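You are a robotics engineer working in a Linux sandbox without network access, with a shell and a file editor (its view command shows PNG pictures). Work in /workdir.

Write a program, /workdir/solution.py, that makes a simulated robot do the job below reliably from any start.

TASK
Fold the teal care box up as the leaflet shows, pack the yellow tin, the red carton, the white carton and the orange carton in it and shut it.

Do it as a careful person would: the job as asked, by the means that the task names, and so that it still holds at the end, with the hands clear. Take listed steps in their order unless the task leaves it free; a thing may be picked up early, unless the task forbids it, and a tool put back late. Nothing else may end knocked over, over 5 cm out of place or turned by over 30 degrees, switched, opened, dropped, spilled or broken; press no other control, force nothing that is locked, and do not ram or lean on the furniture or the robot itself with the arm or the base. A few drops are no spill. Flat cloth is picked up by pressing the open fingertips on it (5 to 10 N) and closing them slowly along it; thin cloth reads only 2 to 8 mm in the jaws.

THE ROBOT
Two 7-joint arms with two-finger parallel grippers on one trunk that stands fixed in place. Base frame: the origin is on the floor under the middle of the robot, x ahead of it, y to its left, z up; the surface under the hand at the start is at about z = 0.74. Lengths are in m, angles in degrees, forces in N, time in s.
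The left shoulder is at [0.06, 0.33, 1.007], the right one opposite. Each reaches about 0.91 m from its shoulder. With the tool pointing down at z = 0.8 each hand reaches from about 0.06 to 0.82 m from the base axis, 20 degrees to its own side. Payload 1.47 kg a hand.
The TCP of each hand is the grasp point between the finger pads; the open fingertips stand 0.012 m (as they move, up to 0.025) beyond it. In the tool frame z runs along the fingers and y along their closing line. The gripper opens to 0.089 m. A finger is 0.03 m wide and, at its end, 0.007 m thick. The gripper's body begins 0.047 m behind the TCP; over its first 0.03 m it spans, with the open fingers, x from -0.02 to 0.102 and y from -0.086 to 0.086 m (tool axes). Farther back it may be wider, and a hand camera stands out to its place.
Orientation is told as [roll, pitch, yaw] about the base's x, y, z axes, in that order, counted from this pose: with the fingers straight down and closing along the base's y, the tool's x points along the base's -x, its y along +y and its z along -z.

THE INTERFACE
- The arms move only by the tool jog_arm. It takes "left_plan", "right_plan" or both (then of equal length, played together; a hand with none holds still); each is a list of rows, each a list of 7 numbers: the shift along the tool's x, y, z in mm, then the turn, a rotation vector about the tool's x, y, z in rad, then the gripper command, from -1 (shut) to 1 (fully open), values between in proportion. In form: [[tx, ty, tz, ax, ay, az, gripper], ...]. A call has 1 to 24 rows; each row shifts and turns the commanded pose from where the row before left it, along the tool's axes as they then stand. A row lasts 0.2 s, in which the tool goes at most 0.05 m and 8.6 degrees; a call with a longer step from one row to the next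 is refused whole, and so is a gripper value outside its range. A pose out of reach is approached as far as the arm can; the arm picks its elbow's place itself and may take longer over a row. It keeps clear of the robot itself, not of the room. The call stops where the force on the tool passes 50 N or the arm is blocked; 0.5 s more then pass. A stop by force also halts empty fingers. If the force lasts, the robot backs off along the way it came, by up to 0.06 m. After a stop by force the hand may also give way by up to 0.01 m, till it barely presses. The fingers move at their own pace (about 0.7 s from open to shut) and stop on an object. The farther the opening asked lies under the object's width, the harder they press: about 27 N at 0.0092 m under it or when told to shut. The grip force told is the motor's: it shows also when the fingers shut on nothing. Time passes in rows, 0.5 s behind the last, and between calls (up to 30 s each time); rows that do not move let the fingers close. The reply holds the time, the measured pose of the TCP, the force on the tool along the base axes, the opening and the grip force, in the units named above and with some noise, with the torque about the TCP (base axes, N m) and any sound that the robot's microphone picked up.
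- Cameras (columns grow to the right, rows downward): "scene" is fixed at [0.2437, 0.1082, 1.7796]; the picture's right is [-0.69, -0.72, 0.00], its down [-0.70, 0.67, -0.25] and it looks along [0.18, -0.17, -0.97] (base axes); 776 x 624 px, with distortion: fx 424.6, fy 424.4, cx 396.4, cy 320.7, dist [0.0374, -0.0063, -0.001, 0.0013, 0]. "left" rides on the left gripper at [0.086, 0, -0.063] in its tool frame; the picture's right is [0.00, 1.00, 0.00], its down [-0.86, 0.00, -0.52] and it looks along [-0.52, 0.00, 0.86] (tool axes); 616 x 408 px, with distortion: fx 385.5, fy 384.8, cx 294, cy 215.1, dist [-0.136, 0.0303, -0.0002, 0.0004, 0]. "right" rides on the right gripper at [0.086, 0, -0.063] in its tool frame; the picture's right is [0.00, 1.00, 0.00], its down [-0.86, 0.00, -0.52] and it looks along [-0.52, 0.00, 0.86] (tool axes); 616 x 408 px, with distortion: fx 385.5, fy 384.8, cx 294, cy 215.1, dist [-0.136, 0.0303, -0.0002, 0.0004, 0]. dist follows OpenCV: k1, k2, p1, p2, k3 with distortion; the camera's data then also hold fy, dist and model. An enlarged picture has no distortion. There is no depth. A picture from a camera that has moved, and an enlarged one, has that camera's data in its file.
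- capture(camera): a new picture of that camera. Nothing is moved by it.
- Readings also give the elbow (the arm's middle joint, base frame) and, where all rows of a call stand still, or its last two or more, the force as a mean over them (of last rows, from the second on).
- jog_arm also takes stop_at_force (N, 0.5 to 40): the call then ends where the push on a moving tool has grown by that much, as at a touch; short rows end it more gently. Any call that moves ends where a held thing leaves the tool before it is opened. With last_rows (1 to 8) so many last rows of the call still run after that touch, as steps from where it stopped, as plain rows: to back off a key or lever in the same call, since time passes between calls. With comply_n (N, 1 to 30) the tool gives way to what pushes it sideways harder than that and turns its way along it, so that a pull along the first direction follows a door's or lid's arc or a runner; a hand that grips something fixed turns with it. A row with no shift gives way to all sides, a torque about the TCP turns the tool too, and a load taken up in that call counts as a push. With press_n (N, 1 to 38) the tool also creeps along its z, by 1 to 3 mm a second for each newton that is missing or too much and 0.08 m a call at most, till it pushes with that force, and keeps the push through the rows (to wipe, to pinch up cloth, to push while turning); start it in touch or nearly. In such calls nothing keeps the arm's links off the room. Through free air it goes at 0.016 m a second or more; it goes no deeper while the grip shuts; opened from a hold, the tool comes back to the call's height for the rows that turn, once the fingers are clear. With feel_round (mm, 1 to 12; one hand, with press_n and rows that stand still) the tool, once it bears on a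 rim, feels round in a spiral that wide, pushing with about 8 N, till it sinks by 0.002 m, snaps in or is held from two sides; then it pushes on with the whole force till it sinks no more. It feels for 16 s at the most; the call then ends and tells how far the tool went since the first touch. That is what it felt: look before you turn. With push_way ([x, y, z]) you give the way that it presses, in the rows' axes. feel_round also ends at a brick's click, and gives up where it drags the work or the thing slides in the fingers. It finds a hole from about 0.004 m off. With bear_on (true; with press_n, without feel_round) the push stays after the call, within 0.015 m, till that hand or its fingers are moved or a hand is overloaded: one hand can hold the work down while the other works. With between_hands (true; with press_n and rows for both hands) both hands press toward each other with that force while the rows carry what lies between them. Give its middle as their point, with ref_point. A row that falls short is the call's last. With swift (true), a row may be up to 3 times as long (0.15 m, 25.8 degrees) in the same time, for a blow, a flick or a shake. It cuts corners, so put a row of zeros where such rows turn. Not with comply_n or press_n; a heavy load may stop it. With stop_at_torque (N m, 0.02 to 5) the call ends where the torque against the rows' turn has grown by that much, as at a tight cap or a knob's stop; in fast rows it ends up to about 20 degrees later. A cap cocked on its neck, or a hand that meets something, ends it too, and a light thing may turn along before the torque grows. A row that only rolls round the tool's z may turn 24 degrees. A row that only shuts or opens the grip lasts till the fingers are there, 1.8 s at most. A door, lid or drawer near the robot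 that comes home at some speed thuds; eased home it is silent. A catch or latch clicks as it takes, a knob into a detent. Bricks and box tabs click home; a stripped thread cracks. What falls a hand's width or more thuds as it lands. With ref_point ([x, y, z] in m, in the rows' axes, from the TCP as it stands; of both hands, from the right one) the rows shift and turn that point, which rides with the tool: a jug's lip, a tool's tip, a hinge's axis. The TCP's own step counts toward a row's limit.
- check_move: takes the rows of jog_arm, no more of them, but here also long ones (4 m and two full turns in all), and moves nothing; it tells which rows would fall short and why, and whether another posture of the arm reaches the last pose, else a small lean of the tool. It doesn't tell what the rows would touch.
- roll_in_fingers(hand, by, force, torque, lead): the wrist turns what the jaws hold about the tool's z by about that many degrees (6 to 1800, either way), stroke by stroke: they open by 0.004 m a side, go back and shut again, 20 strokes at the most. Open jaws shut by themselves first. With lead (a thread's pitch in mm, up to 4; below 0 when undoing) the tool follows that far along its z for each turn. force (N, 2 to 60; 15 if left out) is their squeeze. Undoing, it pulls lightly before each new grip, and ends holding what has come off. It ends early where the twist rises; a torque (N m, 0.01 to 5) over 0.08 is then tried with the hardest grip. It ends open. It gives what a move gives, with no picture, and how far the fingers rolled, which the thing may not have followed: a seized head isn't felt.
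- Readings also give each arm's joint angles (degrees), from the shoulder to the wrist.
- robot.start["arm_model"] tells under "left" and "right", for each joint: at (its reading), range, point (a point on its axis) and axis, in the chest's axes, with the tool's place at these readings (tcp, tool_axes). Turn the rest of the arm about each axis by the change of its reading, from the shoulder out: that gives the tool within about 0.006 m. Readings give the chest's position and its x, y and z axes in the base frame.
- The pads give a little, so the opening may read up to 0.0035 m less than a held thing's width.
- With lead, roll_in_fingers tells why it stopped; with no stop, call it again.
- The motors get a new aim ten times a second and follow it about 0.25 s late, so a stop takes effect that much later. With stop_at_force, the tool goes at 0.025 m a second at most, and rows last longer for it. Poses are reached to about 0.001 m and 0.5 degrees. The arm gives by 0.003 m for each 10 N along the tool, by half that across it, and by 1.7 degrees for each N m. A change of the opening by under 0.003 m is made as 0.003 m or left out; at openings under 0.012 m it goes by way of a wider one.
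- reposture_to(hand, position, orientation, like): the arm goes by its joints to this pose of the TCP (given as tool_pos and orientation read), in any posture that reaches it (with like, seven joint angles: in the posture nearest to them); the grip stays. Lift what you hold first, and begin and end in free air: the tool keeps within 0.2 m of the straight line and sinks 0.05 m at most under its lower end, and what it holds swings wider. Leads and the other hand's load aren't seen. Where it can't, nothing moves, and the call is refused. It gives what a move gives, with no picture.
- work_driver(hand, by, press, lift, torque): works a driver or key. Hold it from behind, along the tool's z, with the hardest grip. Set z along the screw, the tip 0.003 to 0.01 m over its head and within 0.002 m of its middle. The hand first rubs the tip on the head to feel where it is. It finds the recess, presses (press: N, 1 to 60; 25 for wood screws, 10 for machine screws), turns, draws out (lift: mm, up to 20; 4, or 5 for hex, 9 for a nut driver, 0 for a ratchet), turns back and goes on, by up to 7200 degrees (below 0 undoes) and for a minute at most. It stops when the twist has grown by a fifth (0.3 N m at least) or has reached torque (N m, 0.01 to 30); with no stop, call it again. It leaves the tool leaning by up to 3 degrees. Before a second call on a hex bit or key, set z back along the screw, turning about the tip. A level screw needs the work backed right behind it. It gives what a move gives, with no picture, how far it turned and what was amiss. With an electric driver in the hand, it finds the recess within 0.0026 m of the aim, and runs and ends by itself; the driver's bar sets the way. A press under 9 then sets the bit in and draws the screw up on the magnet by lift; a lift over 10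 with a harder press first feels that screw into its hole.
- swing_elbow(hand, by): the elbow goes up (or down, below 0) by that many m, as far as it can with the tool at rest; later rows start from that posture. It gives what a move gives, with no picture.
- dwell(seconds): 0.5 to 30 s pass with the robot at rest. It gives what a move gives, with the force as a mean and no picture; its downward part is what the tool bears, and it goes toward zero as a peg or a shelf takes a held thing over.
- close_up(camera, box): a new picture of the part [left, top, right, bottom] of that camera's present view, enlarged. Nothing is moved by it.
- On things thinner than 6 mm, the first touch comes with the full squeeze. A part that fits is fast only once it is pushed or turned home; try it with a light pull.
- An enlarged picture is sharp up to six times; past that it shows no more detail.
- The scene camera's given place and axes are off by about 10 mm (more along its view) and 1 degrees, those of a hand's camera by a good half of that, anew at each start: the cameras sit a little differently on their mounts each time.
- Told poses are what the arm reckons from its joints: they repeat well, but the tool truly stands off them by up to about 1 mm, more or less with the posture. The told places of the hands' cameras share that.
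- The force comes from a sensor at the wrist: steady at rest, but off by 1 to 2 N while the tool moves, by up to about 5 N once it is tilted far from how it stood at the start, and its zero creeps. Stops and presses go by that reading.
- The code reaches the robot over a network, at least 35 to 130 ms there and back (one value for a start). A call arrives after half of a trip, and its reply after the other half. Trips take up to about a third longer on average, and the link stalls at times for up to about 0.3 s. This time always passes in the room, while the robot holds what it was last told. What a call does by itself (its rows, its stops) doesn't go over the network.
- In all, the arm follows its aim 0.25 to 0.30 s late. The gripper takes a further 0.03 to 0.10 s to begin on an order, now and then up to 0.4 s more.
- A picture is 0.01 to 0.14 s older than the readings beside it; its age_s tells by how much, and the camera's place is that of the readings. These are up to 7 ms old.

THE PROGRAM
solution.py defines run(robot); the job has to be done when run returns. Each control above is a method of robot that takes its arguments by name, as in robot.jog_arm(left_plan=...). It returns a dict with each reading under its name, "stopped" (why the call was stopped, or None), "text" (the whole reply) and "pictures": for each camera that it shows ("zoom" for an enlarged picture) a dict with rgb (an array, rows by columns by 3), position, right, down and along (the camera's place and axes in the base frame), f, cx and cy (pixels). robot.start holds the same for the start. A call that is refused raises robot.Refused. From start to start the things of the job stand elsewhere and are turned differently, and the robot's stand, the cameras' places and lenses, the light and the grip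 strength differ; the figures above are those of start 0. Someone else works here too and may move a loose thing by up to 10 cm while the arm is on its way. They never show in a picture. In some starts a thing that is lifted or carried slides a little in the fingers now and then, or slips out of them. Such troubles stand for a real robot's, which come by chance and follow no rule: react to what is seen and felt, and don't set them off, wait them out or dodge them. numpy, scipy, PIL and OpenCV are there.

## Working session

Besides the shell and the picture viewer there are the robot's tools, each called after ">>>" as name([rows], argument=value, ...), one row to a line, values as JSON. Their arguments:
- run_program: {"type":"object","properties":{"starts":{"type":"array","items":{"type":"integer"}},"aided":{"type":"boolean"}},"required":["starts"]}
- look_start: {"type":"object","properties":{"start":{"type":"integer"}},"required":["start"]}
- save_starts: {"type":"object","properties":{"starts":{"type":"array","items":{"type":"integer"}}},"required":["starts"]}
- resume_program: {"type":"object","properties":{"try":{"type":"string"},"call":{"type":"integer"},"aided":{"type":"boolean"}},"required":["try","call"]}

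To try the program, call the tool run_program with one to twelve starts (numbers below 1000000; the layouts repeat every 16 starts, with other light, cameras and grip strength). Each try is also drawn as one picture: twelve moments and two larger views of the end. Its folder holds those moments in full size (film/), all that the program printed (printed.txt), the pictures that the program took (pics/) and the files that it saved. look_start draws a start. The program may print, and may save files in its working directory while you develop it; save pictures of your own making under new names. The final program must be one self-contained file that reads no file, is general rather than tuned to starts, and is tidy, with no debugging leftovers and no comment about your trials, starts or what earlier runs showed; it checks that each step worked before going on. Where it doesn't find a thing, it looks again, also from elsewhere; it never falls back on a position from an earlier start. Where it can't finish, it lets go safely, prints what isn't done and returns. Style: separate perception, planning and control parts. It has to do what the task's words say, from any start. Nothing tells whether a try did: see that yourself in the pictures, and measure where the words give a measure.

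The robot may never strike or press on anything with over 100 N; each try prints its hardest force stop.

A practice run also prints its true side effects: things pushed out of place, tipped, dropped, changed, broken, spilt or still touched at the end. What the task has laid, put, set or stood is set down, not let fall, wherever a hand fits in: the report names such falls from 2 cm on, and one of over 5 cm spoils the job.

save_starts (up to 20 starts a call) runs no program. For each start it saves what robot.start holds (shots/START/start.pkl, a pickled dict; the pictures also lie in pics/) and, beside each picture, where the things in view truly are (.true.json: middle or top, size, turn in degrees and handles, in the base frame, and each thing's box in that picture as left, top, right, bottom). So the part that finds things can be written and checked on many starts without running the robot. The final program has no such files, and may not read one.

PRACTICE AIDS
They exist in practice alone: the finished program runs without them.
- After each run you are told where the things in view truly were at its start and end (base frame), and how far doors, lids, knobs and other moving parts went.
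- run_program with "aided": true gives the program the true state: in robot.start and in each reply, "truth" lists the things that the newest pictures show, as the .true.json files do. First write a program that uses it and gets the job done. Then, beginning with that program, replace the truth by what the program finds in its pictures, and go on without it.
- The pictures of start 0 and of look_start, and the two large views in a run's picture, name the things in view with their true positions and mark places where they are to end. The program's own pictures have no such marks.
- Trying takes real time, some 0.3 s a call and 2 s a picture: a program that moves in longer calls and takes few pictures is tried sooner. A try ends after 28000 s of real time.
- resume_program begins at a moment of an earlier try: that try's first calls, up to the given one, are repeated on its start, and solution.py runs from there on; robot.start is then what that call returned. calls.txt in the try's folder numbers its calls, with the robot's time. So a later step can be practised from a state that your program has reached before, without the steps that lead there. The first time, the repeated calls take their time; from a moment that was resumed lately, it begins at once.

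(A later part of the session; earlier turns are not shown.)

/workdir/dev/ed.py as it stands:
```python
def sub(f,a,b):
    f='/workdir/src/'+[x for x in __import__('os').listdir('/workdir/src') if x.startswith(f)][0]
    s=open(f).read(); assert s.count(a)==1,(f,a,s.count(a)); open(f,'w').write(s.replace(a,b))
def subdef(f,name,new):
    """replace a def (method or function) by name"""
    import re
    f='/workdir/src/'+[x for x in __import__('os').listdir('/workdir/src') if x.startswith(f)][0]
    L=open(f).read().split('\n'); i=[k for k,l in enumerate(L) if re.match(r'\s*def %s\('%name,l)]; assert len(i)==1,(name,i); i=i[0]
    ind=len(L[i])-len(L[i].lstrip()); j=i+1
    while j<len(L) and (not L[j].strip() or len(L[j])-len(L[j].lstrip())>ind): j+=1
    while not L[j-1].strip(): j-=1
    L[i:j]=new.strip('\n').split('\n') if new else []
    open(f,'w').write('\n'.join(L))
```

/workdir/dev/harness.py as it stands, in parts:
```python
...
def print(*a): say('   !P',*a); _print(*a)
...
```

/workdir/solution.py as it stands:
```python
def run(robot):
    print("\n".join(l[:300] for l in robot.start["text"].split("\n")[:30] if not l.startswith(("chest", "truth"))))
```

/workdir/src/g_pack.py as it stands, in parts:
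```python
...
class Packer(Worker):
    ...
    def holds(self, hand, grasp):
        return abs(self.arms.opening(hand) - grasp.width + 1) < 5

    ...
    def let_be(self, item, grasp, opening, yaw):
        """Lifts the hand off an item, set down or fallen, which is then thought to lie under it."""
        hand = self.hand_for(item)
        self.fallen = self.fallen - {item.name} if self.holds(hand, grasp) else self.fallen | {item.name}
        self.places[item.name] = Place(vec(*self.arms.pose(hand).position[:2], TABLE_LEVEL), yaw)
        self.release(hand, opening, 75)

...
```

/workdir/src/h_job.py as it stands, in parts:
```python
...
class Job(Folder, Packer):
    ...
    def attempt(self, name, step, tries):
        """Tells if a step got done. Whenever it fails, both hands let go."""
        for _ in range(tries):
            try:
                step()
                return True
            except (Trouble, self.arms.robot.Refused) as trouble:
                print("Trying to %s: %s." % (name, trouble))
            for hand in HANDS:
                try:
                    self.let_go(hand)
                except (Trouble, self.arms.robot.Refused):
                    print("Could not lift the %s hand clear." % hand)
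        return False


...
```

>>> resume_program(try="082_start49", call=60, aided=true)

```text
start 49: the program ran to its end; ended at 96 s after 0 calls; force stops 1, the hardest at 50 N; side effects: care box is still touched; care box left side is still touched; picture: runs/083_start49/film.png
truly, at the start (base frame, m): teal care box middle [0.548, -0.113, 0.741], turned -5.0 degrees; yellow tin middle [0.773, 0.156, 0.75], turned -69.0 degrees; teal care box inside top [0.549, -0.111, 0.743], turned -5.0 degrees; red carton middle [0.608, 0.465, 0.75], turned 175.0 degrees; white carton middle [0.538, -0.45, 0.749], turned -173.0 degrees; orange carton middle [0.707, -0.317, 0.75], turned 4.0 degrees; teal care box left lid wing middle [0.451, 0.109, 0.741], turned to 0.0 degrees (shut 90.0, open 0.0); teal care box inner wall middle [0.534, -0.277, 0.741], turned to -0.0 degrees (shut 90.0, open 0.0); teal care box left front ear middle [0.413, -0.209, 0.741], turned to -0.0 degrees (shut 90.0, open 0.0); teal care box wall top middle [0.537, -0.248, 0.741], turned to -0.0 degrees (shut 90.0, open 0.0); teal care box front wall middle [0.539, -0.22, 0.741], turned to -0.0 degrees (shut 90.0, open 0.0); teal care box left back ear middle [0.431, 0.005, 0.741], turned to 0.0 degrees (shut 90.0, open 0.0); teal care box lid middle [0.566, 0.096, 0.741], turned to 0.0 degrees (shut 90.0, open 0.0); teal care box back wall middle [0.558, -0.006, 0.741], turned to -0.0 degrees (shut 90.0, open 0.0); teal care box lid flap middle [0.575, 0.193, 0.741], turned to 0.0 degrees (shut 90.0, open 0.0); teal care box left side middle [0.422, -0.102, 0.741], turned to 0.0 degrees (shut 90.0, open 0.0)
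truly, at the end (base frame, m): teal care box middle [0.525, -0.095, 0.741], turned 1.0 degrees; yellow tin middle [0.773, 0.156, 0.75], turned -69.0 degrees; teal care box inside top [0.525, -0.093, 0.743], turned 1.0 degrees; red carton middle [0.608, 0.465, 0.75], turned 175.0 degrees; white carton middle [0.538, -0.45, 0.749], turned -173.0 degrees; orange carton middle [0.689, -0.399, 0.75], turned 3.0 degrees; teal care box left side middle [0.443, -0.096, 0.758], turned to 139.5 degrees (shut 90.0, open 0.0); teal care box back wall middle [0.524, 0.013, 0.742], turned to 0.2 degrees (shut 90.0, open 0.0); teal care box left back ear middle [0.438, 0.01, 0.763], turned to -12.4 degrees (shut 90.0, open 0.0); teal care box left front ear middle [0.44, -0.202, 0.763], turned to -12.4 degrees (shut 90.0, open 0.0); teal care box right side middle [0.63, -0.093, 0.767], turned to 81.8 degrees (shut 90.0, open 0.0); teal care box front wall middle [0.526, -0.202, 0.742], turned to 0.4 degrees (shut 90.0, open 0.0); teal care box right back ear middle [0.645, 0.009, 0.764], turned to -35.3 degrees (shut 90.0, open 0.0); teal care box wall top middle [0.527, -0.231, 0.742], turned to -0.2 degrees (shut 90.0, open 0.0); teal care box lid middle [0.522, 0.115, 0.742], turned to -0.2 degrees (shut 90.0, open 0.0); teal care box inner wall middle [0.527, -0.259, 0.742], turned to 0.1 degrees (shut 90.0, open 0.0)
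truly, parts that move: teal care box left lid wing turns from 90 (shut) to 0 (open) degrees: 0 at the start, 0 to 0.1 on the way, 0.1 at the end; teal care box inner wall turns from 90 (shut) to 0 (open) degrees: -0 at the start, -0 to 0.2 on the way, 0.1 at the end; teal care box left front ear turns from 90 (shut) to 0 (open) degrees: -0 at the start, -12.4 to -0 on the way, -12.4 at the end; teal care box wall top turns from 90 (shut) to 0 (open) degrees: -0 at the start, -0.2 to -0 on the way, -0.2 at the end; teal care box front wall turns from 90 (shut) to 0 (open) degrees: -0 at the start, -0 to 0.4 on the way, 0.4 at the end; teal care box left back ear turns from 90 (shut) to 0 (open) degrees: 0 at the start, -12.4 to 0.1 on the way, -12.4 at the end; teal care box lid turns from 90 (shut) to 0 (open) degrees: 0 at the start, -0.3 to 0 on the way, -0.2 at the end; teal care box back wall turns from 90 (shut) to 0 (open) degrees: -0 at the start, -0 to 0.3 on the way, 0.2 at the end
time: 95.8
left_tool_pos: [0.5186, -0.0454, 0.7713]
left_orientation: [-0.2, -24.3, -89.9]
left_ft_force: [0.4, 0.6, 1.4]
left_ft_torque: [0.03, -0.03, 0.01]
left_gripper_width: 0.0
left_grip_force: 22.3
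left_joint angles: [12.2, 35.6, 24.8, 112.2, 17.2, 23.0, 106.0]
left_elbow: [0.2599, 0.2639, 1.218]
right_tool_pos: [0.4517, -0.1052, 0.7948]
right_orientation: [0.0, 0.1, 89.8]
right_ft_force: [-0.8, -0.8, 4.7]
right_ft_torque: [0.08, 0.0, 0.0]
right_gripper_width: 0.0
right_grip_force: 23.1
right_joint angles: [13.4, 13.8, 16.3, 132.2, -6.9, 34.8, 125.2]
right_elbow: [0.1717, -0.2881, 1.2791]
right joints allow a turn about the tool's z of: [50.0, -340.0]
stops so far: 1, the hardest at 50 N
stopped in row 16 (left hand): the force on the tool passed its limit at 50 N (the readings are from after the stop); the commanded pose is now the measured one
```

```bash
cd /workdir; cat > /tmp/t.py <<'E'
exec(open('/workdir/dev/ed.py').read())
sub('g_','''        self.fallen = self.fallen - {item.name} if self.holds(hand, grasp) else self.fallen | {item.name}
''','''        self.fallen.discard(item.name)
        if not self.holds(hand, grasp):
            print("The %s slipped from the fingers." % item.name)
            self.fallen.add(item.name)
''')
sub('h_','''        for _ in range(tries):
            try:
                step()
                return True
            except (Trouble, self.arms.robot.Refused) as trouble:
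''','''        faults = Trouble, ValueError, self.arms.robot.Refused
        for _ in range(tries):
            try:
                step()
                return True
            except faults as trouble:
''')
sub('h_','''                except (Trouble, self.arms.robot.Refused):
''','''                except faults:
''')
E
python3 /tmp/t.py; awk 'length>120{print FILENAME": "FNR}' src/*.py; python3 dev/build.py final; cp -r src bak/src_084
```

```text
(no output)
```

>>> run_program(starts=[64,66,74,77,79,65,67,68,69,70,72,73])

```text
start 64: the program ran to its end; ended at 558 s after 317 calls; force stops 0; side effects: none; picture: runs/084_start64/film.png
truly, at the start (base frame, m): teal care box middle [0.568, 0.122, 0.741], turned 160.0 degrees; yellow tin middle [0.351, 0.174, 0.75], turned -166.0 degrees; teal care box inside top [0.567, 0.12, 0.743], turned 160.0 degrees; red carton middle [0.415, 0.313, 0.75], turned -92.0 degrees; white carton middle [0.584, -0.296, 0.749], turned 168.0 degrees; orange carton middle [0.397, -0.336, 0.75], turned -147.0 degrees; teal care box right side middle [0.448, 0.164, 0.741], turned to 0.0 degrees (shut 90.0, open 0.0); teal care box right front ear middle [0.484, 0.265, 0.741], turned to -0.0 degrees (shut 90.0, open 0.0); teal care box right back ear middle [0.413, 0.063, 0.741], turned to 0.0 degrees (shut 90.0, open 0.0); teal care box front wall middle [0.604, 0.223, 0.741], turned to -0.0 degrees (shut 90.0, open 0.0); teal care box back wall middle [0.532, 0.02, 0.741], turned to -0.0 degrees (shut 90.0, open 0.0); teal care box wall top middle [0.613, 0.25, 0.741], turned to -0.0 degrees (shut 90.0, open 0.0); teal care box right lid wing middle [0.387, -0.04, 0.741], turned to 0.0 degrees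 (shut 90.0, open 0.0); teal care box inner wall middle [0.623, 0.277, 0.741], turned to -0.0 degrees (shut 90.0, open 0.0); teal care box lid flap middle [0.466, -0.168, 0.741], turned to 0.0 degrees (shut 90.0, open 0.0); teal care box lid middle [0.498, -0.076, 0.741], turned to 0.0 degrees (shut 90.0, open 0.0)
truly, at the end (base frame, m): teal care box wall top middle [0.425, 0.155, 0.793], turned to 86.0 degrees (shut 90.0, open 0.0); teal care box front wall middle [0.425, 0.159, 0.767], turned to 89.5 degrees (shut 90.0, open 0.0); teal care box lid flap middle [0.425, 0.148, 0.77], turned to 85.4 degrees (shut 90.0, open 0.0); teal care box inner wall middle [0.425, 0.152, 0.768], turned to 94.5 degrees (shut 90.0, open 0.0); teal care box lid middle [0.424, 0.07, 0.792], turned to 93.0 degrees (shut 90.0, open 0.0); teal care box back wall middle [0.424, -0.006, 0.767], turned to 87.6 degrees (shut 90.0, open 0.0); teal care box left lid wing middle [0.521, 0.072, 0.772], turned to 91.6 degrees (shut 90.0, open 0.0); teal care box right lid wing middle [0.327, 0.074, 0.772], turned to 90.4 degrees (shut 90.0, open 0.0); teal care box left side middle [0.526, 0.076, 0.767], turned to 89.3 degrees (shut 90.0, open 0.0); teal care box right side middle [0.323, 0.078, 0.767], turned to 89.3 degrees (shut 90.0, open 0.0)
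truly, parts that move: teal care box right side turns from 90 (shut) to 0 (open) degrees: 0 at the start, 0 to 161.7 on the way, 89.3 at the end; teal care box right front ear turns from 90 (shut) to 0 (open) degrees: -0 at the start, -78.9 to 144.3 on the way, 89.6 at the end; teal care box right back ear turns from 90 (shut) to 0 (open) degrees: 0 at the start, -78.8 to 172 on the way, 89.4 at the end; teal care box front wall turns from 90 (shut) to 0 (open) degrees: -0 at the start, -0.1 to 90.6 on the way, 89.5 at the end; teal care box back wall turns from 90 (shut) to 0 (open) degrees: -0 at the start, -0 to 90.5 on the way, 87.6 at the end; teal care box wall top turns from 90 (shut) to 0 (open) degrees: -0 at the start, -0.2 to 108.6 on the way, 86 at the end; teal care box right lid wing turns from 90 (shut) to 0 (open) degrees: 0 at the start, 0 to 172 on the way, 90.4 at the end; teal care box inner wall turns from 90 (shut) to 0 (open) degrees: -0 at the start, -0 to 109.3 on the way, 94.5 at the end
The box is folded, packed and shut.

start 66: the program ran to its end; ended at 527 s after 300 calls; force stops 0; side effects: none; picture: runs/084_start66/film.png
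truly, at the start (base frame, m): teal care box middle [0.523, 0.029, 0.741], turned 156.0 degrees; yellow tin middle [0.381, 0.363, 0.75], turned -128.0 degrees; teal care box inside top [0.522, 0.027, 0.743], turned 156.0 degrees; red carton middle [0.524, 0.33, 0.75], turned -150.0 degrees; white carton middle [0.427, -0.373, 0.749], turned 114.0 degrees; orange carton middle [0.708, -0.258, 0.75], turned 23.0 degrees; teal care box left lid wing middle [0.544, -0.213, 0.741], turned to 0.0 degrees (shut 90.0, open 0.0); teal care box lid middle [0.438, -0.163, 0.741], turned to 0.0 degrees (shut 90.0, open 0.0); teal care box left back ear middle [0.596, -0.12, 0.741], turned to 0.0 degrees (shut 90.0, open 0.0); teal care box lid flap middle [0.399, -0.252, 0.741], turned to 0.0 degrees (shut 90.0, open 0.0); teal care box right front ear middle [0.45, 0.179, 0.741], turned to -0.0 degrees (shut 90.0, open 0.0); teal care box back wall middle [0.48, -0.069, 0.741], turned to -0.0 degrees (shut 90.0, open 0.0); teal care box right side middle [0.407, 0.08, 0.741], turned to 0.0 degrees (shut 90.0, open 0.0); teal care box front wall middle [0.567, 0.127, 0.741], turned to -0.0 degrees (shut 90.0, open 0.0); teal care box right lid wing middle [0.33, -0.118, 0.741], turned to 0.0 degrees (shut 90.0, open 0.0); teal care box wall top middle [0.578, 0.153, 0.741], turned to -0.0 degrees (shut 90.0, open 0.0)
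truly, at the end (base frame, m): teal care box middle [0.422, 0.081, 0.741], turned 180.0 degrees; teal care box inside top [0.422, 0.079, 0.743], turned 180.0 degrees; teal care box wall top middle [0.422, 0.159, 0.792], turned to 90.9 degrees (shut 90.0, open 0.0); teal care box front wall middle [0.422, 0.163, 0.767], turned to 89.4 degrees (shut 90.0, open 0.0); teal care box inner wall middle [0.422, 0.156, 0.767], turned to 88.3 degrees (shut 90.0, open 0.0); teal care box lid flap middle [0.422, 0.151, 0.767], turned to 85.7 degrees (shut 90.0, open 0.0); teal care box lid middle [0.422, 0.074, 0.79], turned to 94.0 degrees (shut 90.0, open 0.0); teal care box back wall middle [0.422, -0.002, 0.767], turned to 87.6 degrees (shut 90.0, open 0.0); teal care box left lid wing middle [0.519, 0.076, 0.771], turned to 91.3 degrees (shut 90.0, open 0.0); teal care box right lid wing middle [0.325, 0.077, 0.771], turned to 90.4 degrees (shut 90.0, open 0.0); teal care box right side middle [0.321, 0.081, 0.767], turned to 89.7 degrees (shut 90.0, open 0.0); teal care box left side middle [0.524, 0.081, 0.767], turned to 89.6 degrees (shut 90.0, open 0.0)
truly, parts that move: teal care box left lid wing turns from 90 (shut) to 0 (open) degrees: 0 at the start, 0 to 172 on the way, 91.3 at the end; teal care box lid turns from 90 (shut) to 0 (open) degrees: 0 at the start, -0.7 to 94 on the way, 94 at the end; teal care box left back ear turns from 90 (shut) to 0 (open) degrees: 0 at the start, -77.4 to 172 on the way, 89.4 at the end; teal care box lid flap turns from 90 (shut) to 0 (open) degrees: 0 at the start, -0.1 to 102.2 on the way, 85.7 at the end; teal care box right front ear turns from 90 (shut) to 0 (open) degrees: -0 at the start, -78.8 to 147.1 on the way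, 89.6 at the end; teal care box back wall turns from 90 (shut) to 0 (open) degrees: -0 at the start, -0.1 to 90.5 on the way, 87.6 at the end; teal care box right side turns from 90 (shut) to 0 (open) degrees: 0 at the start, 0 to 161.6 on the way, 89.7 at the end; teal care box front wall turns from 90 (shut) to 0 (open) degrees: -0 at the start, -0 to 90.6 on the way, 89.4 at the end
The box is folded, packed and shut.

start 74: the program ran to its end; ended at 532 s after 297 calls; force stops 0; side effects: none; picture: runs/084_start74/film.png
truly, at the start (base frame, m): teal care box middle [0.603, -0.061, 0.741], turned 171.0 degrees; yellow tin middle [0.556, 0.444, 0.75], turned 11.0 degrees; teal care box inside top [0.603, -0.063, 0.743], turned 171.0 degrees; red carton middle [0.474, 0.245, 0.75], turned 72.0 degrees; white carton middle [0.506, -0.471, 0.749], turned 25.0 degrees; orange carton middle [0.806, -0.457, 0.75], turned 152.0 degrees; teal care box right lid wing middle [0.453, -0.251, 0.741], turned to 0.0 degrees (shut 90.0, open 0.0); teal care box lid middle [0.569, -0.267, 0.741], turned to 0.0 degrees (shut 90.0, open 0.0); teal care box lid flap middle [0.553, -0.364, 0.741], turned to 0.0 degrees (shut 90.0, open 0.0); teal care box right back ear middle [0.46, -0.145, 0.741], turned to 0.0 degrees (shut 90.0, open 0.0); teal care box back wall middle [0.586, -0.167, 0.741], turned to -0.0 degrees (shut 90.0, open 0.0); teal care box right front ear middle [0.496, 0.066, 0.741], turned to -0.0 degrees (shut 90.0, open 0.0); teal care box left lid wing middle [0.683, -0.29, 0.741], turned to 0.0 degrees (shut 90.0, open 0.0); teal care box right side middle [0.478, -0.04, 0.741], turned to 0.0 degrees (shut 90.0, open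 0.0); teal care box left back ear middle [0.711, -0.187, 0.741], turned to 0.0 degrees (shut 90.0, open 0.0); teal care box inner wall middle [0.63, 0.101, 0.741], turned to -0.0 degrees (shut 90.0, open 0.0)
truly, at the end (base frame, m): teal care box wall top middle [0.517, 0.178, 0.793], turned to 87.7 degrees (shut 90.0, open 0.0); teal care box front wall middle [0.517, 0.181, 0.767], turned to 89.4 degrees (shut 90.0, open 0.0); teal care box inner wall middle [0.517, 0.174, 0.768], turned to 91.6 degrees (shut 90.0, open 0.0); teal care box lid flap middle [0.517, 0.17, 0.767], turned to 85.6 degrees (shut 90.0, open 0.0); teal care box lid middle [0.517, 0.093, 0.79], turned to 94.1 degrees (shut 90.0, open 0.0); teal care box back wall middle [0.518, 0.017, 0.767], turned to 87.6 degrees (shut 90.0, open 0.0); teal care box left lid wing middle [0.614, 0.096, 0.77], turned to 91.0 degrees (shut 90.0, open 0.0); teal care box right lid wing middle [0.42, 0.094, 0.77], turned to 90.2 degrees (shut 90.0, open 0.0); teal care box left side middle [0.619, 0.1, 0.767], turned to 89.5 degrees (shut 90.0, open 0.0); teal care box right side middle [0.415, 0.099, 0.767], turned to 89.5 degrees (shut 90.0, open 0.0)
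truly, parts that move: teal care box right lid wing turns from 90 (shut) to 0 (open) degrees: 0 at the start, 0 to 172 on the way, 90.2 at the end; teal care box lid turns from 90 (shut) to 0 (open) degrees: 0 at the start, -0.8 to 94.1 on the way, 94.1 at the end; teal care box lid flap turns from 90 (shut) to 0 (open) degrees: 0 at the start, 0 to 99.4 on the way, 85.6 at the end; teal care box right back ear turns from 90 (shut) to 0 (open) degrees: 0 at the start, -78.8 to 172 on the way, 89.6 at the end; teal care box back wall turns from 90 (shut) to 0 (open) degrees: -0 at the start, -0.1 to 90.5 on the way, 87.6 at the end; teal care box right front ear turns from 90 (shut) to 0 (open) degrees: -0 at the start, -78.8 to 149.5 on the way, 89.6 at the end; teal care box left lid wing turns from 90 (shut) to 0 (open) degrees: 0 at the start, 0 to 172 on the way, 91 at the end; teal care box right side turns from 90 (shut) to 0 (open) degrees: 0 at the start, 0 to 161.6 on the way, 89.5 at the end
Trying to pack the box: a pose was out of the arm's reach.
Could not lift the right hand clear.
The box is folded, packed and shut.

start 77: the program ran to its end; ended at 507 s after 279 calls; force stops 0; side effects: none; picture: runs/084_start77/film.png
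truly, at the start (base frame, m): teal care box middle [0.624, 0.199, 0.741], turned 146.0 degrees; yellow tin middle [0.583, 0.622, 0.75], turned -154.0 degrees; teal care box inside top [0.623, 0.198, 0.743], turned 146.0 degrees; red carton middle [0.658, 0.482, 0.75], turned -110.0 degrees; white carton middle [0.55, -0.195, 0.749], turned 100.0 degrees; orange carton middle [0.586, -0.285, 0.75], turned -154.0 degrees; teal care box lid middle [0.507, 0.026, 0.741], turned to -0.0 degrees (shut 90.0, open 0.0); teal care box lid flap middle [0.452, -0.054, 0.741], turned to 0.0 degrees (shut 90.0, open 0.0); teal care box right front ear middle [0.58, 0.36, 0.741], turned to -0.0 degrees (shut 90.0, open 0.0); teal care box left lid wing middle [0.601, -0.042, 0.741], turned to 0.0 degrees (shut 90.0, open 0.0); teal care box right side middle [0.519, 0.271, 0.741], turned to 0.0 degrees (shut 90.0, open 0.0); teal care box right lid wing middle [0.408, 0.089, 0.741], turned to 0.0 degrees (shut 90.0, open 0.0); teal care box back wall middle [0.564, 0.111, 0.741], turned to -0.0 degrees (shut 90.0, open 0.0); teal care box left back ear middle [0.669, 0.04, 0.741], turned to 0.0 degrees (shut 90.0, open 0.0); teal care box right back ear middle [0.459, 0.182, 0.741], turned to 0.0 degrees (shut 90.0, open 0.0); teal care box front wall middle [0.685, 0.288, 0.741], turned to -0.0 degrees (shut 90.0, open 0.0)
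truly, at the end (base frame, m): teal care box middle [0.565, 0.098, 0.741], turned -179.0 degrees; teal care box wall top middle [0.563, 0.176, 0.793], turned to 90.3 degrees (shut 90.0, open 0.0); teal care box front wall middle [0.563, 0.18, 0.767], turned to 89.5 degrees (shut 90.0, open 0.0); teal care box inner wall middle [0.563, 0.173, 0.767], turned to 90.2 degrees (shut 90.0, open 0.0); teal care box lid flap middle [0.563, 0.169, 0.769], turned to 85.2 degrees (shut 90.0, open 0.0); teal care box lid middle [0.565, 0.091, 0.791], turned to 93.2 degrees (shut 90.0, open 0.0); teal care box back wall middle [0.567, 0.015, 0.767], turned to 87.6 degrees (shut 90.0, open 0.0); teal care box right lid wing middle [0.468, 0.092, 0.772], turned to 90.6 degrees (shut 90.0, open 0.0); teal care box left lid wing middle [0.661, 0.096, 0.772], turned to 91.6 degrees (shut 90.0, open 0.0); teal care box right side middle [0.463, 0.096, 0.767], turned to 89.8 degrees (shut 90.0, open 0.0); teal care box left side middle [0.666, 0.1, 0.767], turned to 89.5 degrees (shut 90.0, open 0.0)
truly, parts that move: teal care box lid turns from 90 (shut) to 0 (open) degrees: -0 at the start, -0.8 to 93.2 on the way, 93.2 at the end; teal care box lid flap turns from 90 (shut) to 0 (open) degrees: 0 at the start, -0.1 to 103.5 on the way, 85.2 at the end; teal care box right front ear turns from 90 (shut) to 0 (open) degrees: -0 at the start, -78.8 to 147.2 on the way, 89.6 at the end; teal care box left lid wing turns from 90 (shut) to 0 (open) degrees: 0 at the start, 0 to 172 on the way, 91.6 at the end; teal care box right side turns from 90 (shut) to 0 (open) degrees: 0 at the start, 0 to 161.6 on the way, 89.8 at the end; teal care box right lid wing turns from 90 (shut) to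 0 (open) degrees: 0 at the start, 0 to 172 on the way, 90.6 at the end; teal care box back wall turns from 90 (shut) to 0 (open) degrees: -0 at the start, -0 to 90.5 on the way, 87.6 at the end; teal care box left back ear turns from 90 (shut) to 0 (open) degrees: 0 at the start, -76.2 to 172 on the way, 89.4 at the end
The box is folded, packed and shut.

start 79: the program ran to its end; ended at 562 s after 312 calls; force stops 0; side effects: none; picture: runs/084_start79/film.png
truly, at the start (base frame, m): teal care box middle [0.552, 0.09, 0.741], turned -161.0 degrees; yellow tin middle [0.472, 0.335, 0.75], turned -83.0 degrees; teal care box inside top [0.552, 0.088, 0.743], turned -161.0 degrees; red carton middle [0.713, 0.277, 0.75], turned 124.0 degrees; white carton middle [0.51, -0.281, 0.749], turned -114.0 degrees; orange carton middle [0.658, -0.305, 0.75], turned 112.0 degrees; teal care box right lid wing middle [0.511, -0.149, 0.741], turned to 0.0 degrees (shut 90.0, open 0.0); teal care box right back ear middle [0.466, -0.052, 0.741], turned to 0.0 degrees (shut 90.0, open 0.0); teal care box lid middle [0.62, -0.108, 0.741], turned to 0.0 degrees (shut 90.0, open 0.0); teal care box right side middle [0.431, 0.048, 0.741], turned to 0.0 degrees (shut 90.0, open 0.0); teal care box right front ear middle [0.396, 0.15, 0.741], turned to -0.0 degrees (shut 90.0, open 0.0); teal care box back wall middle [0.587, -0.011, 0.741], turned to -0.0 degrees (shut 90.0, open 0.0); teal care box wall top middle [0.507, 0.219, 0.741], turned to -0.0 degrees (shut 90.0, open 0.0); teal care box front wall middle [0.516, 0.191, 0.741], turned to -0.0 degrees (shut 90.0, open 0.0); teal care box inner wall middle [0.498, 0.246, 0.741], turned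 to -0.0 degrees (shut 90.0, open 0.0); teal care box lid flap middle [0.652, -0.2, 0.741], turned to 0.0 degrees (shut 90.0, open 0.0)
truly, at the end (base frame, m): teal care box middle [0.518, 0.094, 0.741], turned -180.0 degrees; teal care box wall top middle [0.518, 0.172, 0.793], turned to 86.6 degrees (shut 90.0, open 0.0); teal care box front wall middle [0.518, 0.176, 0.767], turned to 89.5 degrees (shut 90.0, open 0.0); teal care box inner wall middle [0.518, 0.169, 0.768], turned to 93.9 degrees (shut 90.0, open 0.0); teal care box lid flap middle [0.518, 0.164, 0.77], turned to 85.3 degrees (shut 90.0, open 0.0); teal care box lid middle [0.518, 0.087, 0.792], turned to 93.0 degrees (shut 90.0, open 0.0); teal care box back wall middle [0.518, 0.011, 0.767], turned to 87.5 degrees (shut 90.0, open 0.0); teal care box left lid wing middle [0.614, 0.09, 0.772], turned to 91.7 degrees (shut 90.0, open 0.0); teal care box right lid wing middle [0.421, 0.089, 0.772], turned to 90.6 degrees (shut 90.0, open 0.0); teal care box right side middle [0.416, 0.093, 0.767], turned to 89.8 degrees (shut 90.0, open 0.0); teal care box left side middle [0.62, 0.094, 0.767], turned to 89.7 degrees (shut 90.0, open 0.0)
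truly, parts that move: teal care box right lid wing turns from 90 (shut) to 0 (open) degrees: 0 at the start, 0 to 172 on the way, 90.6 at the end; teal care box right back ear turns from 90 (shut) to 0 (open) degrees: 0 at the start, -78.8 to 172 on the way, 89.5 at the end; teal care box lid turns from 90 (shut) to 0 (open) degrees: 0 at the start, -0.7 to 93 on the way, 93 at the end; teal care box right side turns from 90 (shut) to 0 (open) degrees: 0 at the start, 0 to 161.6 on the way, 89.8 at the end; teal care box right front ear turns from 90 (shut) to 0 (open) degrees: -0 at the start, -78.8 to 148.2 on the way, 89.6 at the end; teal care box back wall turns from 90 (shut) to 0 (open) degrees: -0 at the start, -0.1 to 90.5 on the way, 87.5 at the end; teal care box wall top turns from 90 (shut) to 0 (open) degrees: -0 at the start, -0.2 to 115.1 on the way, 86.6 at the end; teal care box front wall turns from 90 (shut) to 0 (open) degrees: -0 at the start, -0 to 90.6 on the way, 89.5 at the end
The box is folded, packed and shut.

start 65: the program ran to its end; ended at 469 s after 268 calls; force stops 0; side effects: none; picture: runs/084_start65/film.png
truly, at the start (base frame, m): teal care box middle [0.548, -0.113, 0.741], turned -5.0 degrees; yellow tin middle [0.773, 0.156, 0.75], turned -69.0 degrees; teal care box inside top [0.549, -0.111, 0.743], turned -5.0 degrees; red carton middle [0.608, 0.465, 0.75], turned 175.0 degrees; white carton middle [0.538, -0.45, 0.749], turned -173.0 degrees; orange carton middle [0.707, -0.317, 0.75], turned 4.0 degrees; teal care box left lid wing middle [0.451, 0.109, 0.741], turned to 0.0 degrees (shut 90.0, open 0.0); teal care box lid middle [0.566, 0.096, 0.741], turned to 0.0 degrees (shut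 90.0, open 0.0); teal care box left back ear middle [0.431, 0.005, 0.741], turned to 0.0 degrees (shut 90.0, open 0.0); teal care box lid flap middle [0.575, 0.193, 0.741], turned to 0.0 degrees (shut 90.0, open 0.0); teal care box left front ear middle [0.413, -0.209, 0.741], turned to -0.0 degrees (shut 90.0, open 0.0); teal care box back wall middle [0.558, -0.006, 0.741], turned to -0.0 degrees (shut 90.0, open 0.0); teal care box wall top middle [0.537, -0.248, 0.741], turned to -0.0 degrees (shut 90.0, open 0.0); teal care box left side middle [0.422, -0.102, 0.741], turned to 0.0 degrees (shut 90.0, open 0.0); teal care box inner wall middle [0.534, -0.277, 0.741], turned to -0.0 degrees (shut 90.0, open 0.0); teal care box front wall middle [0.539, -0.22, 0.741], turned to -0.0 degrees (shut 90.0, open 0.0)
truly, at the end (base frame, m): teal care box inside top [0.517, -0.095, 0.743], turned -1.0 degrees; teal care box wall top middle [0.515, -0.175, 0.793], turned to 87.6 degrees (shut 90.0, open 0.0); teal care box front wall middle [0.515, -0.178, 0.767], turned to 89.4 degrees (shut 90.0, open 0.0); teal care box inner wall middle [0.515, -0.171, 0.768], turned to 91.6 degrees (shut 90.0, open 0.0); teal care box lid flap middle [0.515, -0.167, 0.766], turned to 85.5 degrees (shut 90.0, open 0.0); teal care box lid middle [0.517, -0.089, 0.79], turned to 94.2 degrees (shut 90.0, open 0.0); teal care box back wall middle [0.518, -0.014, 0.767], turned to 87.6 degrees (shut 90.0, open 0.0); teal care box left lid wing middle [0.419, -0.09, 0.77], turned to 89.7 degrees (shut 90.0, open 0.0); teal care box right lid wing middle [0.613, -0.094, 0.77], turned to 91.5 degrees (shut 90.0, open 0.0); teal care box left side middle [0.415, -0.094, 0.767], turned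 to 89.7 degrees (shut 90.0, open 0.0); teal care box right side middle [0.618, -0.098, 0.767], turned to 89.7 degrees (shut 90.0, open 0.0)
truly, parts that move: teal care box left lid wing turns from 90 (shut) to 0 (open) degrees: 0 at the start, 0 to 172 on the way, 89.7 at the end; teal care box lid turns from 90 (shut) to 0 (open) degrees: 0 at the start, -0.7 to 94.2 on the way, 94.2 at the end; teal care box left back ear turns from 90 (shut) to 0 (open) degrees: 0 at the start, -78.8 to 172.1 on the way, 89.5 at the end; teal care box lid flap turns from 90 (shut) to 0 (open) degrees: 0 at the start, -0.1 to 100.8 on the way, 85.5 at the end; teal care box left front ear turns from 90 (shut) to 0 (open) degrees: -0 at the start, -78.8 to 148.5 on the way, 89.6 at the end; teal care box back wall turns from 90 (shut) to 0 (open) degrees: -0 at the start, -0 to 90.5 on the way, 87.6 at the end; teal care box wall top turns from 90 (shut) to 0 (open) degrees: -0 at the start, -0.2 to 115.6 on the way, 87.6 at the end; teal care box left side turns from 90 (shut) to 0 (open) degrees: 0 at the start, 0 to 161.5 on the way, 89.7 at the end
The box is folded, packed and shut.

start 67: the program ran to its end; ended at 506 s after 286 calls; force stops 0; side effects: none; picture: runs/084_start67/film.png
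truly, at the start (base frame, m): teal care box middle [0.612, -0.19, 0.741], turned 3.0 degrees; yellow tin middle [0.72, 0.224, 0.75], turned 55.0 degrees; teal care box inside top [0.612, -0.188, 0.743], turned 3.0 degrees; red carton middle [0.524, 0.265, 0.75], turned 102.0 degrees; white carton middle [0.505, -0.397, 0.749], turned 117.0 degrees; orange carton middle [0.712, -0.453, 0.75], turned 111.0 degrees; teal care box wall top middle [0.619, -0.326, 0.741], turned to -0.0 degrees (shut 90.0, open 0.0); teal care box inner wall middle [0.62, -0.354, 0.741], turned to -0.0 degrees (shut 90.0, open 0.0); teal care box front wall middle [0.617, -0.297, 0.741], turned to -0.0 degrees (shut 90.0, open 0.0); teal care box left front ear middle [0.49, -0.304, 0.741], turned to -0.0 degrees (shut 90.0, open 0.0); teal care box left side middle [0.485, -0.196, 0.741], turned to 0.0 degrees (shut 90.0, open 0.0); teal care box right front ear middle [0.744, -0.291, 0.741], turned to -0.0 degrees (shut 90.0, open 0.0); teal care box right side middle [0.739, -0.184, 0.741], turned to 0.0 degrees (shut 90.0, open 0.0); teal care box back wall middle [0.607, -0.083, 0.741], turned to -0.0 degrees (shut 90.0, open 0.0); teal care box left lid wing middle [0.485, 0.017, 0.741], turned to 0.0 degrees (shut 90.0, open 0.0); teal care box left back ear middle [0.48, -0.09, 0.741], turned to 0.0 degrees (shut 90.0, open 0.0)
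truly, at the end (base frame, m): teal care box middle [0.567, -0.097, 0.741], turned 0.0 degrees; teal care box wall top middle [0.566, -0.175, 0.793], turned to 89.5 degrees (shut 90.0, open 0.0); teal care box front wall middle [0.566, -0.179, 0.767], turned to 89.5 degrees (shut 90.0, open 0.0); teal care box inner wall middle [0.566, -0.172, 0.767], turned to 91.0 degrees (shut 90.0, open 0.0); teal care box lid flap middle [0.567, -0.167, 0.769], turned to 85.2 degrees (shut 90.0, open 0.0); teal care box lid middle [0.567, -0.09, 0.791], turned to 93.2 degrees (shut 90.0, open 0.0); teal care box back wall middle [0.568, -0.014, 0.767], turned to 87.6 degrees (shut 90.0, open 0.0); teal care box left lid wing middle [0.47, -0.092, 0.772], turned to 90.3 degrees (shut 90.0, open 0.0); teal care box right lid wing middle [0.663, -0.093, 0.772], turned to 91.9 degrees (shut 90.0, open 0.0); teal care box left side middle [0.465, -0.096, 0.767], turned to 89.6 degrees (shut 90.0, open 0.0); teal care box right side middle [0.669, -0.098, 0.767], turned to 89.5 degrees (shut 90.0, open 0.0)
truly, parts that move: teal care box wall top turns from 90 (shut) to 0 (open) degrees: -0 at the start, -0.2 to 116.6 on the way, 89.5 at the end; teal care box inner wall turns from 90 (shut) to 0 (open) degrees: -0 at the start, -0 to 110.4 on the way, 91 at the end; teal care box front wall turns from 90 (shut) to 0 (open) degrees: -0 at the start, -0 to 90.6 on the way, 89.5 at the end; teal care box left front ear turns from 90 (shut) to 0 (open) degrees: -0 at the start, -78.8 to 148.5 on the way, 89.6 at the end; teal care box left side turns from 90 (shut) to 0 (open) degrees: 0 at the start, 0 to 161.4 on the way, 89.6 at the end; teal care box right front ear turns from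 90 (shut) to 0 (open) degrees: -0 at the start, -77.1 to 147.4 on the way, 89.6 at the end; teal care box right side turns from 90 (shut) to 0 (open) degrees: 0 at the start, 0 to 161 on the way, 89.5 at the end; teal care box back wall turns from 90 (shut) to 0 (open) degrees: -0 at the start, -0 to 90.5 on the way, 87.6 at the end
The box is folded, packed and shut.

start 68: the program ran to its end; ended at 546 s after 312 calls; force stops 0; side effects: none; picture: runs/084_start68/film.png
truly, at the start (base frame, m): teal care box middle [0.537, 0.105, 0.741], turned 15.0 degrees; yellow tin middle [0.447, 0.487, 0.75], turned -149.0 degrees; teal care box inside top [0.537, 0.106, 0.743], turned 15.0 degrees; red carton middle [0.567, 0.496, 0.75], turned -151.0 degrees; white carton middle [0.677, -0.329, 0.749], turned -83.0 degrees; orange carton middle [0.546, -0.284, 0.75], turned 22.0 degrees; teal care box left front ear middle [0.443, -0.032, 0.741], turned to -0.0 degrees (shut 90.0, open 0.0); teal care box inner wall middle [0.58, -0.054, 0.741], turned to -0.0 degrees (shut 90.0, open 0.0); teal care box wall top middle [0.573, -0.027, 0.741], turned to -0.0 degrees (shut 90.0, open 0.0); teal care box front wall middle [0.565, 0.001, 0.741], turned to -0.0 degrees (shut 90.0, open 0.0); teal care box left side middle [0.415, 0.071, 0.741], turned to 0.0 degrees (shut 90.0, open 0.0); teal care box left lid wing middle [0.369, 0.279, 0.741], turned to 0.0 degrees (shut 90.0, open 0.0); teal care box left back ear middle [0.387, 0.175, 0.741], turned to 0.0 degrees (shut 90.0, open 0.0); teal care box lid middle [0.483, 0.307, 0.741], turned to 0.0 degrees (shut 90.0, open 0.0); teal care box lid flap middle [0.457, 0.401, 0.741], turned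 to 0.0 degrees (shut 90.0, open 0.0); teal care box back wall middle [0.509, 0.208, 0.741], turned to -0.0 degrees (shut 90.0, open 0.0)
truly, at the end (base frame, m): teal care box middle [0.471, -0.1, 0.741], turned 0.0 degrees; teal care box inside top [0.471, -0.098, 0.743], turned 0.0 degrees; teal care box wall top middle [0.472, -0.178, 0.793], turned to 90.5 degrees (shut 90.0, open 0.0); teal care box front wall middle [0.472, -0.181, 0.767], turned to 89.4 degrees (shut 90.0, open 0.0); teal care box inner wall middle [0.472, -0.174, 0.767], turned to 88.7 degrees (shut 90.0, open 0.0); teal care box lid flap middle [0.472, -0.17, 0.766], turned to 85.6 degrees (shut 90.0, open 0.0); teal care box lid middle [0.471, -0.093, 0.79], turned to 94.2 degrees (shut 90.0, open 0.0); teal care box back wall middle [0.47, -0.017, 0.767], turned to 87.6 degrees (shut 90.0, open 0.0); teal care box right lid wing middle [0.568, -0.094, 0.77], turned to 91.1 degrees (shut 90.0, open 0.0); teal care box left lid wing middle [0.374, -0.096, 0.77], turned to 90.6 degrees (shut 90.0, open 0.0); teal care box right side middle [0.573, -0.099, 0.767], turned to 89.8 degrees (shut 90.0, open 0.0); teal care box left side middle [0.37, -0.101, 0.767], turned to 89.9 degrees (shut 90.0, open 0.0)
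truly, parts that move: teal care box left front ear turns from 90 (shut) to 0 (open) degrees: -0 at the start, -78.9 to 148 on the way, 89.6 at the end; teal care box inner wall turns from 90 (shut) to 0 (open) degrees: -0 at the start, -0.3 to 109.2 on the way, 88.7 at the end; teal care box wall top turns from 90 (shut) to 0 (open) degrees: -0 at the start, -0.2 to 115.9 on the way, 90.5 at the end; teal care box front wall turns from 90 (shut) to 0 (open) degrees: -0 at the start, -0 to 90.6 on the way, 89.4 at the end; teal care box left side turns from 90 (shut) to 0 (open) degrees: 0 at the start, 0 to 161.7 on the way, 89.9 at the end; teal care box left lid wing turns from 90 (shut) to 0 (open) degrees: 0 at the start, 0 to 172 on the way, 90.6 at the end; teal care box left back ear turns from 90 (shut) to 0 (open) degrees: 0 at the start, -78.8 to 172 on the way, 89.5 at the end; teal care box lid turns from 90 (shut) to 0 (open) degrees: 0 at the start, -0.7 to 94.2 on the way, 94.2 at the end
The box is folded, packed and shut.

start 69: the program ran to its end; ended at 512 s after 286 calls; force stops 0; side effects: none; picture: runs/084_start69/film.png
truly, at the start (base frame, m): teal care box middle [0.457, -0.02, 0.741], turned 33.0 degrees; yellow tin middle [0.618, 0.363, 0.75], turned -50.0 degrees; teal care box inside top [0.456, -0.019, 0.743], turned 33.0 degrees; red carton middle [0.634, 0.24, 0.75], turned -156.0 degrees; white carton middle [0.446, -0.386, 0.749], turned -40.0 degrees; orange carton middle [0.451, -0.491, 0.75], turned 157.0 degrees; teal care box right back ear middle [0.505, 0.138, 0.741], turned to 0.0 degrees (shut 90.0, open 0.0); teal care box back wall middle [0.398, 0.07, 0.741], turned to -0.0 degrees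 (shut 90.0, open 0.0); teal care box right lid wing middle [0.439, 0.221, 0.741], turned to 0.0 degrees (shut 90.0, open 0.0); teal care box lid middle [0.343, 0.155, 0.741], turned to -0.0 degrees (shut 90.0, open 0.0); teal care box right side middle [0.563, 0.049, 0.741], turned to 0.0 degrees (shut 90.0, open 0.0); teal care box left front ear middle [0.409, -0.18, 0.741], turned to -0.0 degrees (shut 90.0, open 0.0); teal care box left back ear middle [0.292, 0.0, 0.741], turned to 0.0 degrees (shut 90.0, open 0.0); teal care box front wall middle [0.515, -0.11, 0.741], turned to -0.0 degrees (shut 90.0, open 0.0); teal care box wall top middle [0.531, -0.135, 0.741], turned to -0.0 degrees (shut 90.0, open 0.0); teal care box lid flap middle [0.289, 0.237, 0.741], turned to 0.0 degrees (shut 90.0, open 0.0)
truly, at the end (base frame, m): teal care box wall top middle [0.418, -0.155, 0.793], turned to 87.8 degrees (shut 90.0, open 0.0); teal care box front wall middle [0.418, -0.159, 0.767], turned to 89.5 degrees (shut 90.0, open 0.0); teal care box inner wall middle [0.418, -0.152, 0.768], turned to 92.7 degrees (shut 90.0, open 0.0); teal care box lid flap middle [0.418, -0.147, 0.77], turned to 85.3 degrees (shut 90.0, open 0.0); teal care box lid middle [0.418, -0.07, 0.792], turned to 93.1 degrees (shut 90.0, open 0.0); teal care box back wall middle [0.418, 0.006, 0.767], turned to 87.6 degrees (shut 90.0, open 0.0); teal care box right lid wing middle [0.514, -0.072, 0.772], turned to 91.6 degrees (shut 90.0, open 0.0); teal care box left lid wing middle [0.321, -0.073, 0.772], turned to 89.7 degrees (shut 90.0, open 0.0); teal care box right side middle [0.52, -0.076, 0.767], turned to 89.4 degrees (shut 90.0, open 0.0); teal care box left side middle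 [0.316, -0.077, 0.767], turned to 89.4 degrees (shut 90.0, open 0.0)
truly, parts that move: teal care box right back ear turns from 90 (shut) to 0 (open) degrees: 0 at the start, -77.6 to 172 on the way, 89.5 at the end; teal care box back wall turns from 90 (shut) to 0 (open) degrees: -0 at the start, -0 to 90.5 on the way, 87.6 at the end; teal care box right lid wing turns from 90 (shut) to 0 (open) degrees: 0 at the start, 0 to 172 on the way, 91.6 at the end; teal care box lid turns from 90 (shut) to 0 (open) degrees: -0 at the start, -0.6 to 93.1 on the way, 93.1 at the end; teal care box right side turns from 90 (shut) to 0 (open) degrees: 0 at the start, 0 to 161.1 on the way, 89.4 at the end; teal care box left front ear turns from 90 (shut) to 0 (open) degrees: -0 at the start, -78.1 to 148.4 on the way, 89.6 at the end; teal care box left back ear turns from 90 (shut) to 0 (open) degrees: 0 at the start, -78.1 to 172 on the way, 89.5 at the end; teal care box front wall turns from 90 (shut) to 0 (open) degrees: -0 at the start, -0.1 to 90.5 on the way, 89.5 at the end
The box is folded, packed and shut.

start 70: the program ran to its end; ended at 522 s after 295 calls; force stops 0; side effects: none; picture: runs/084_start70/film.png
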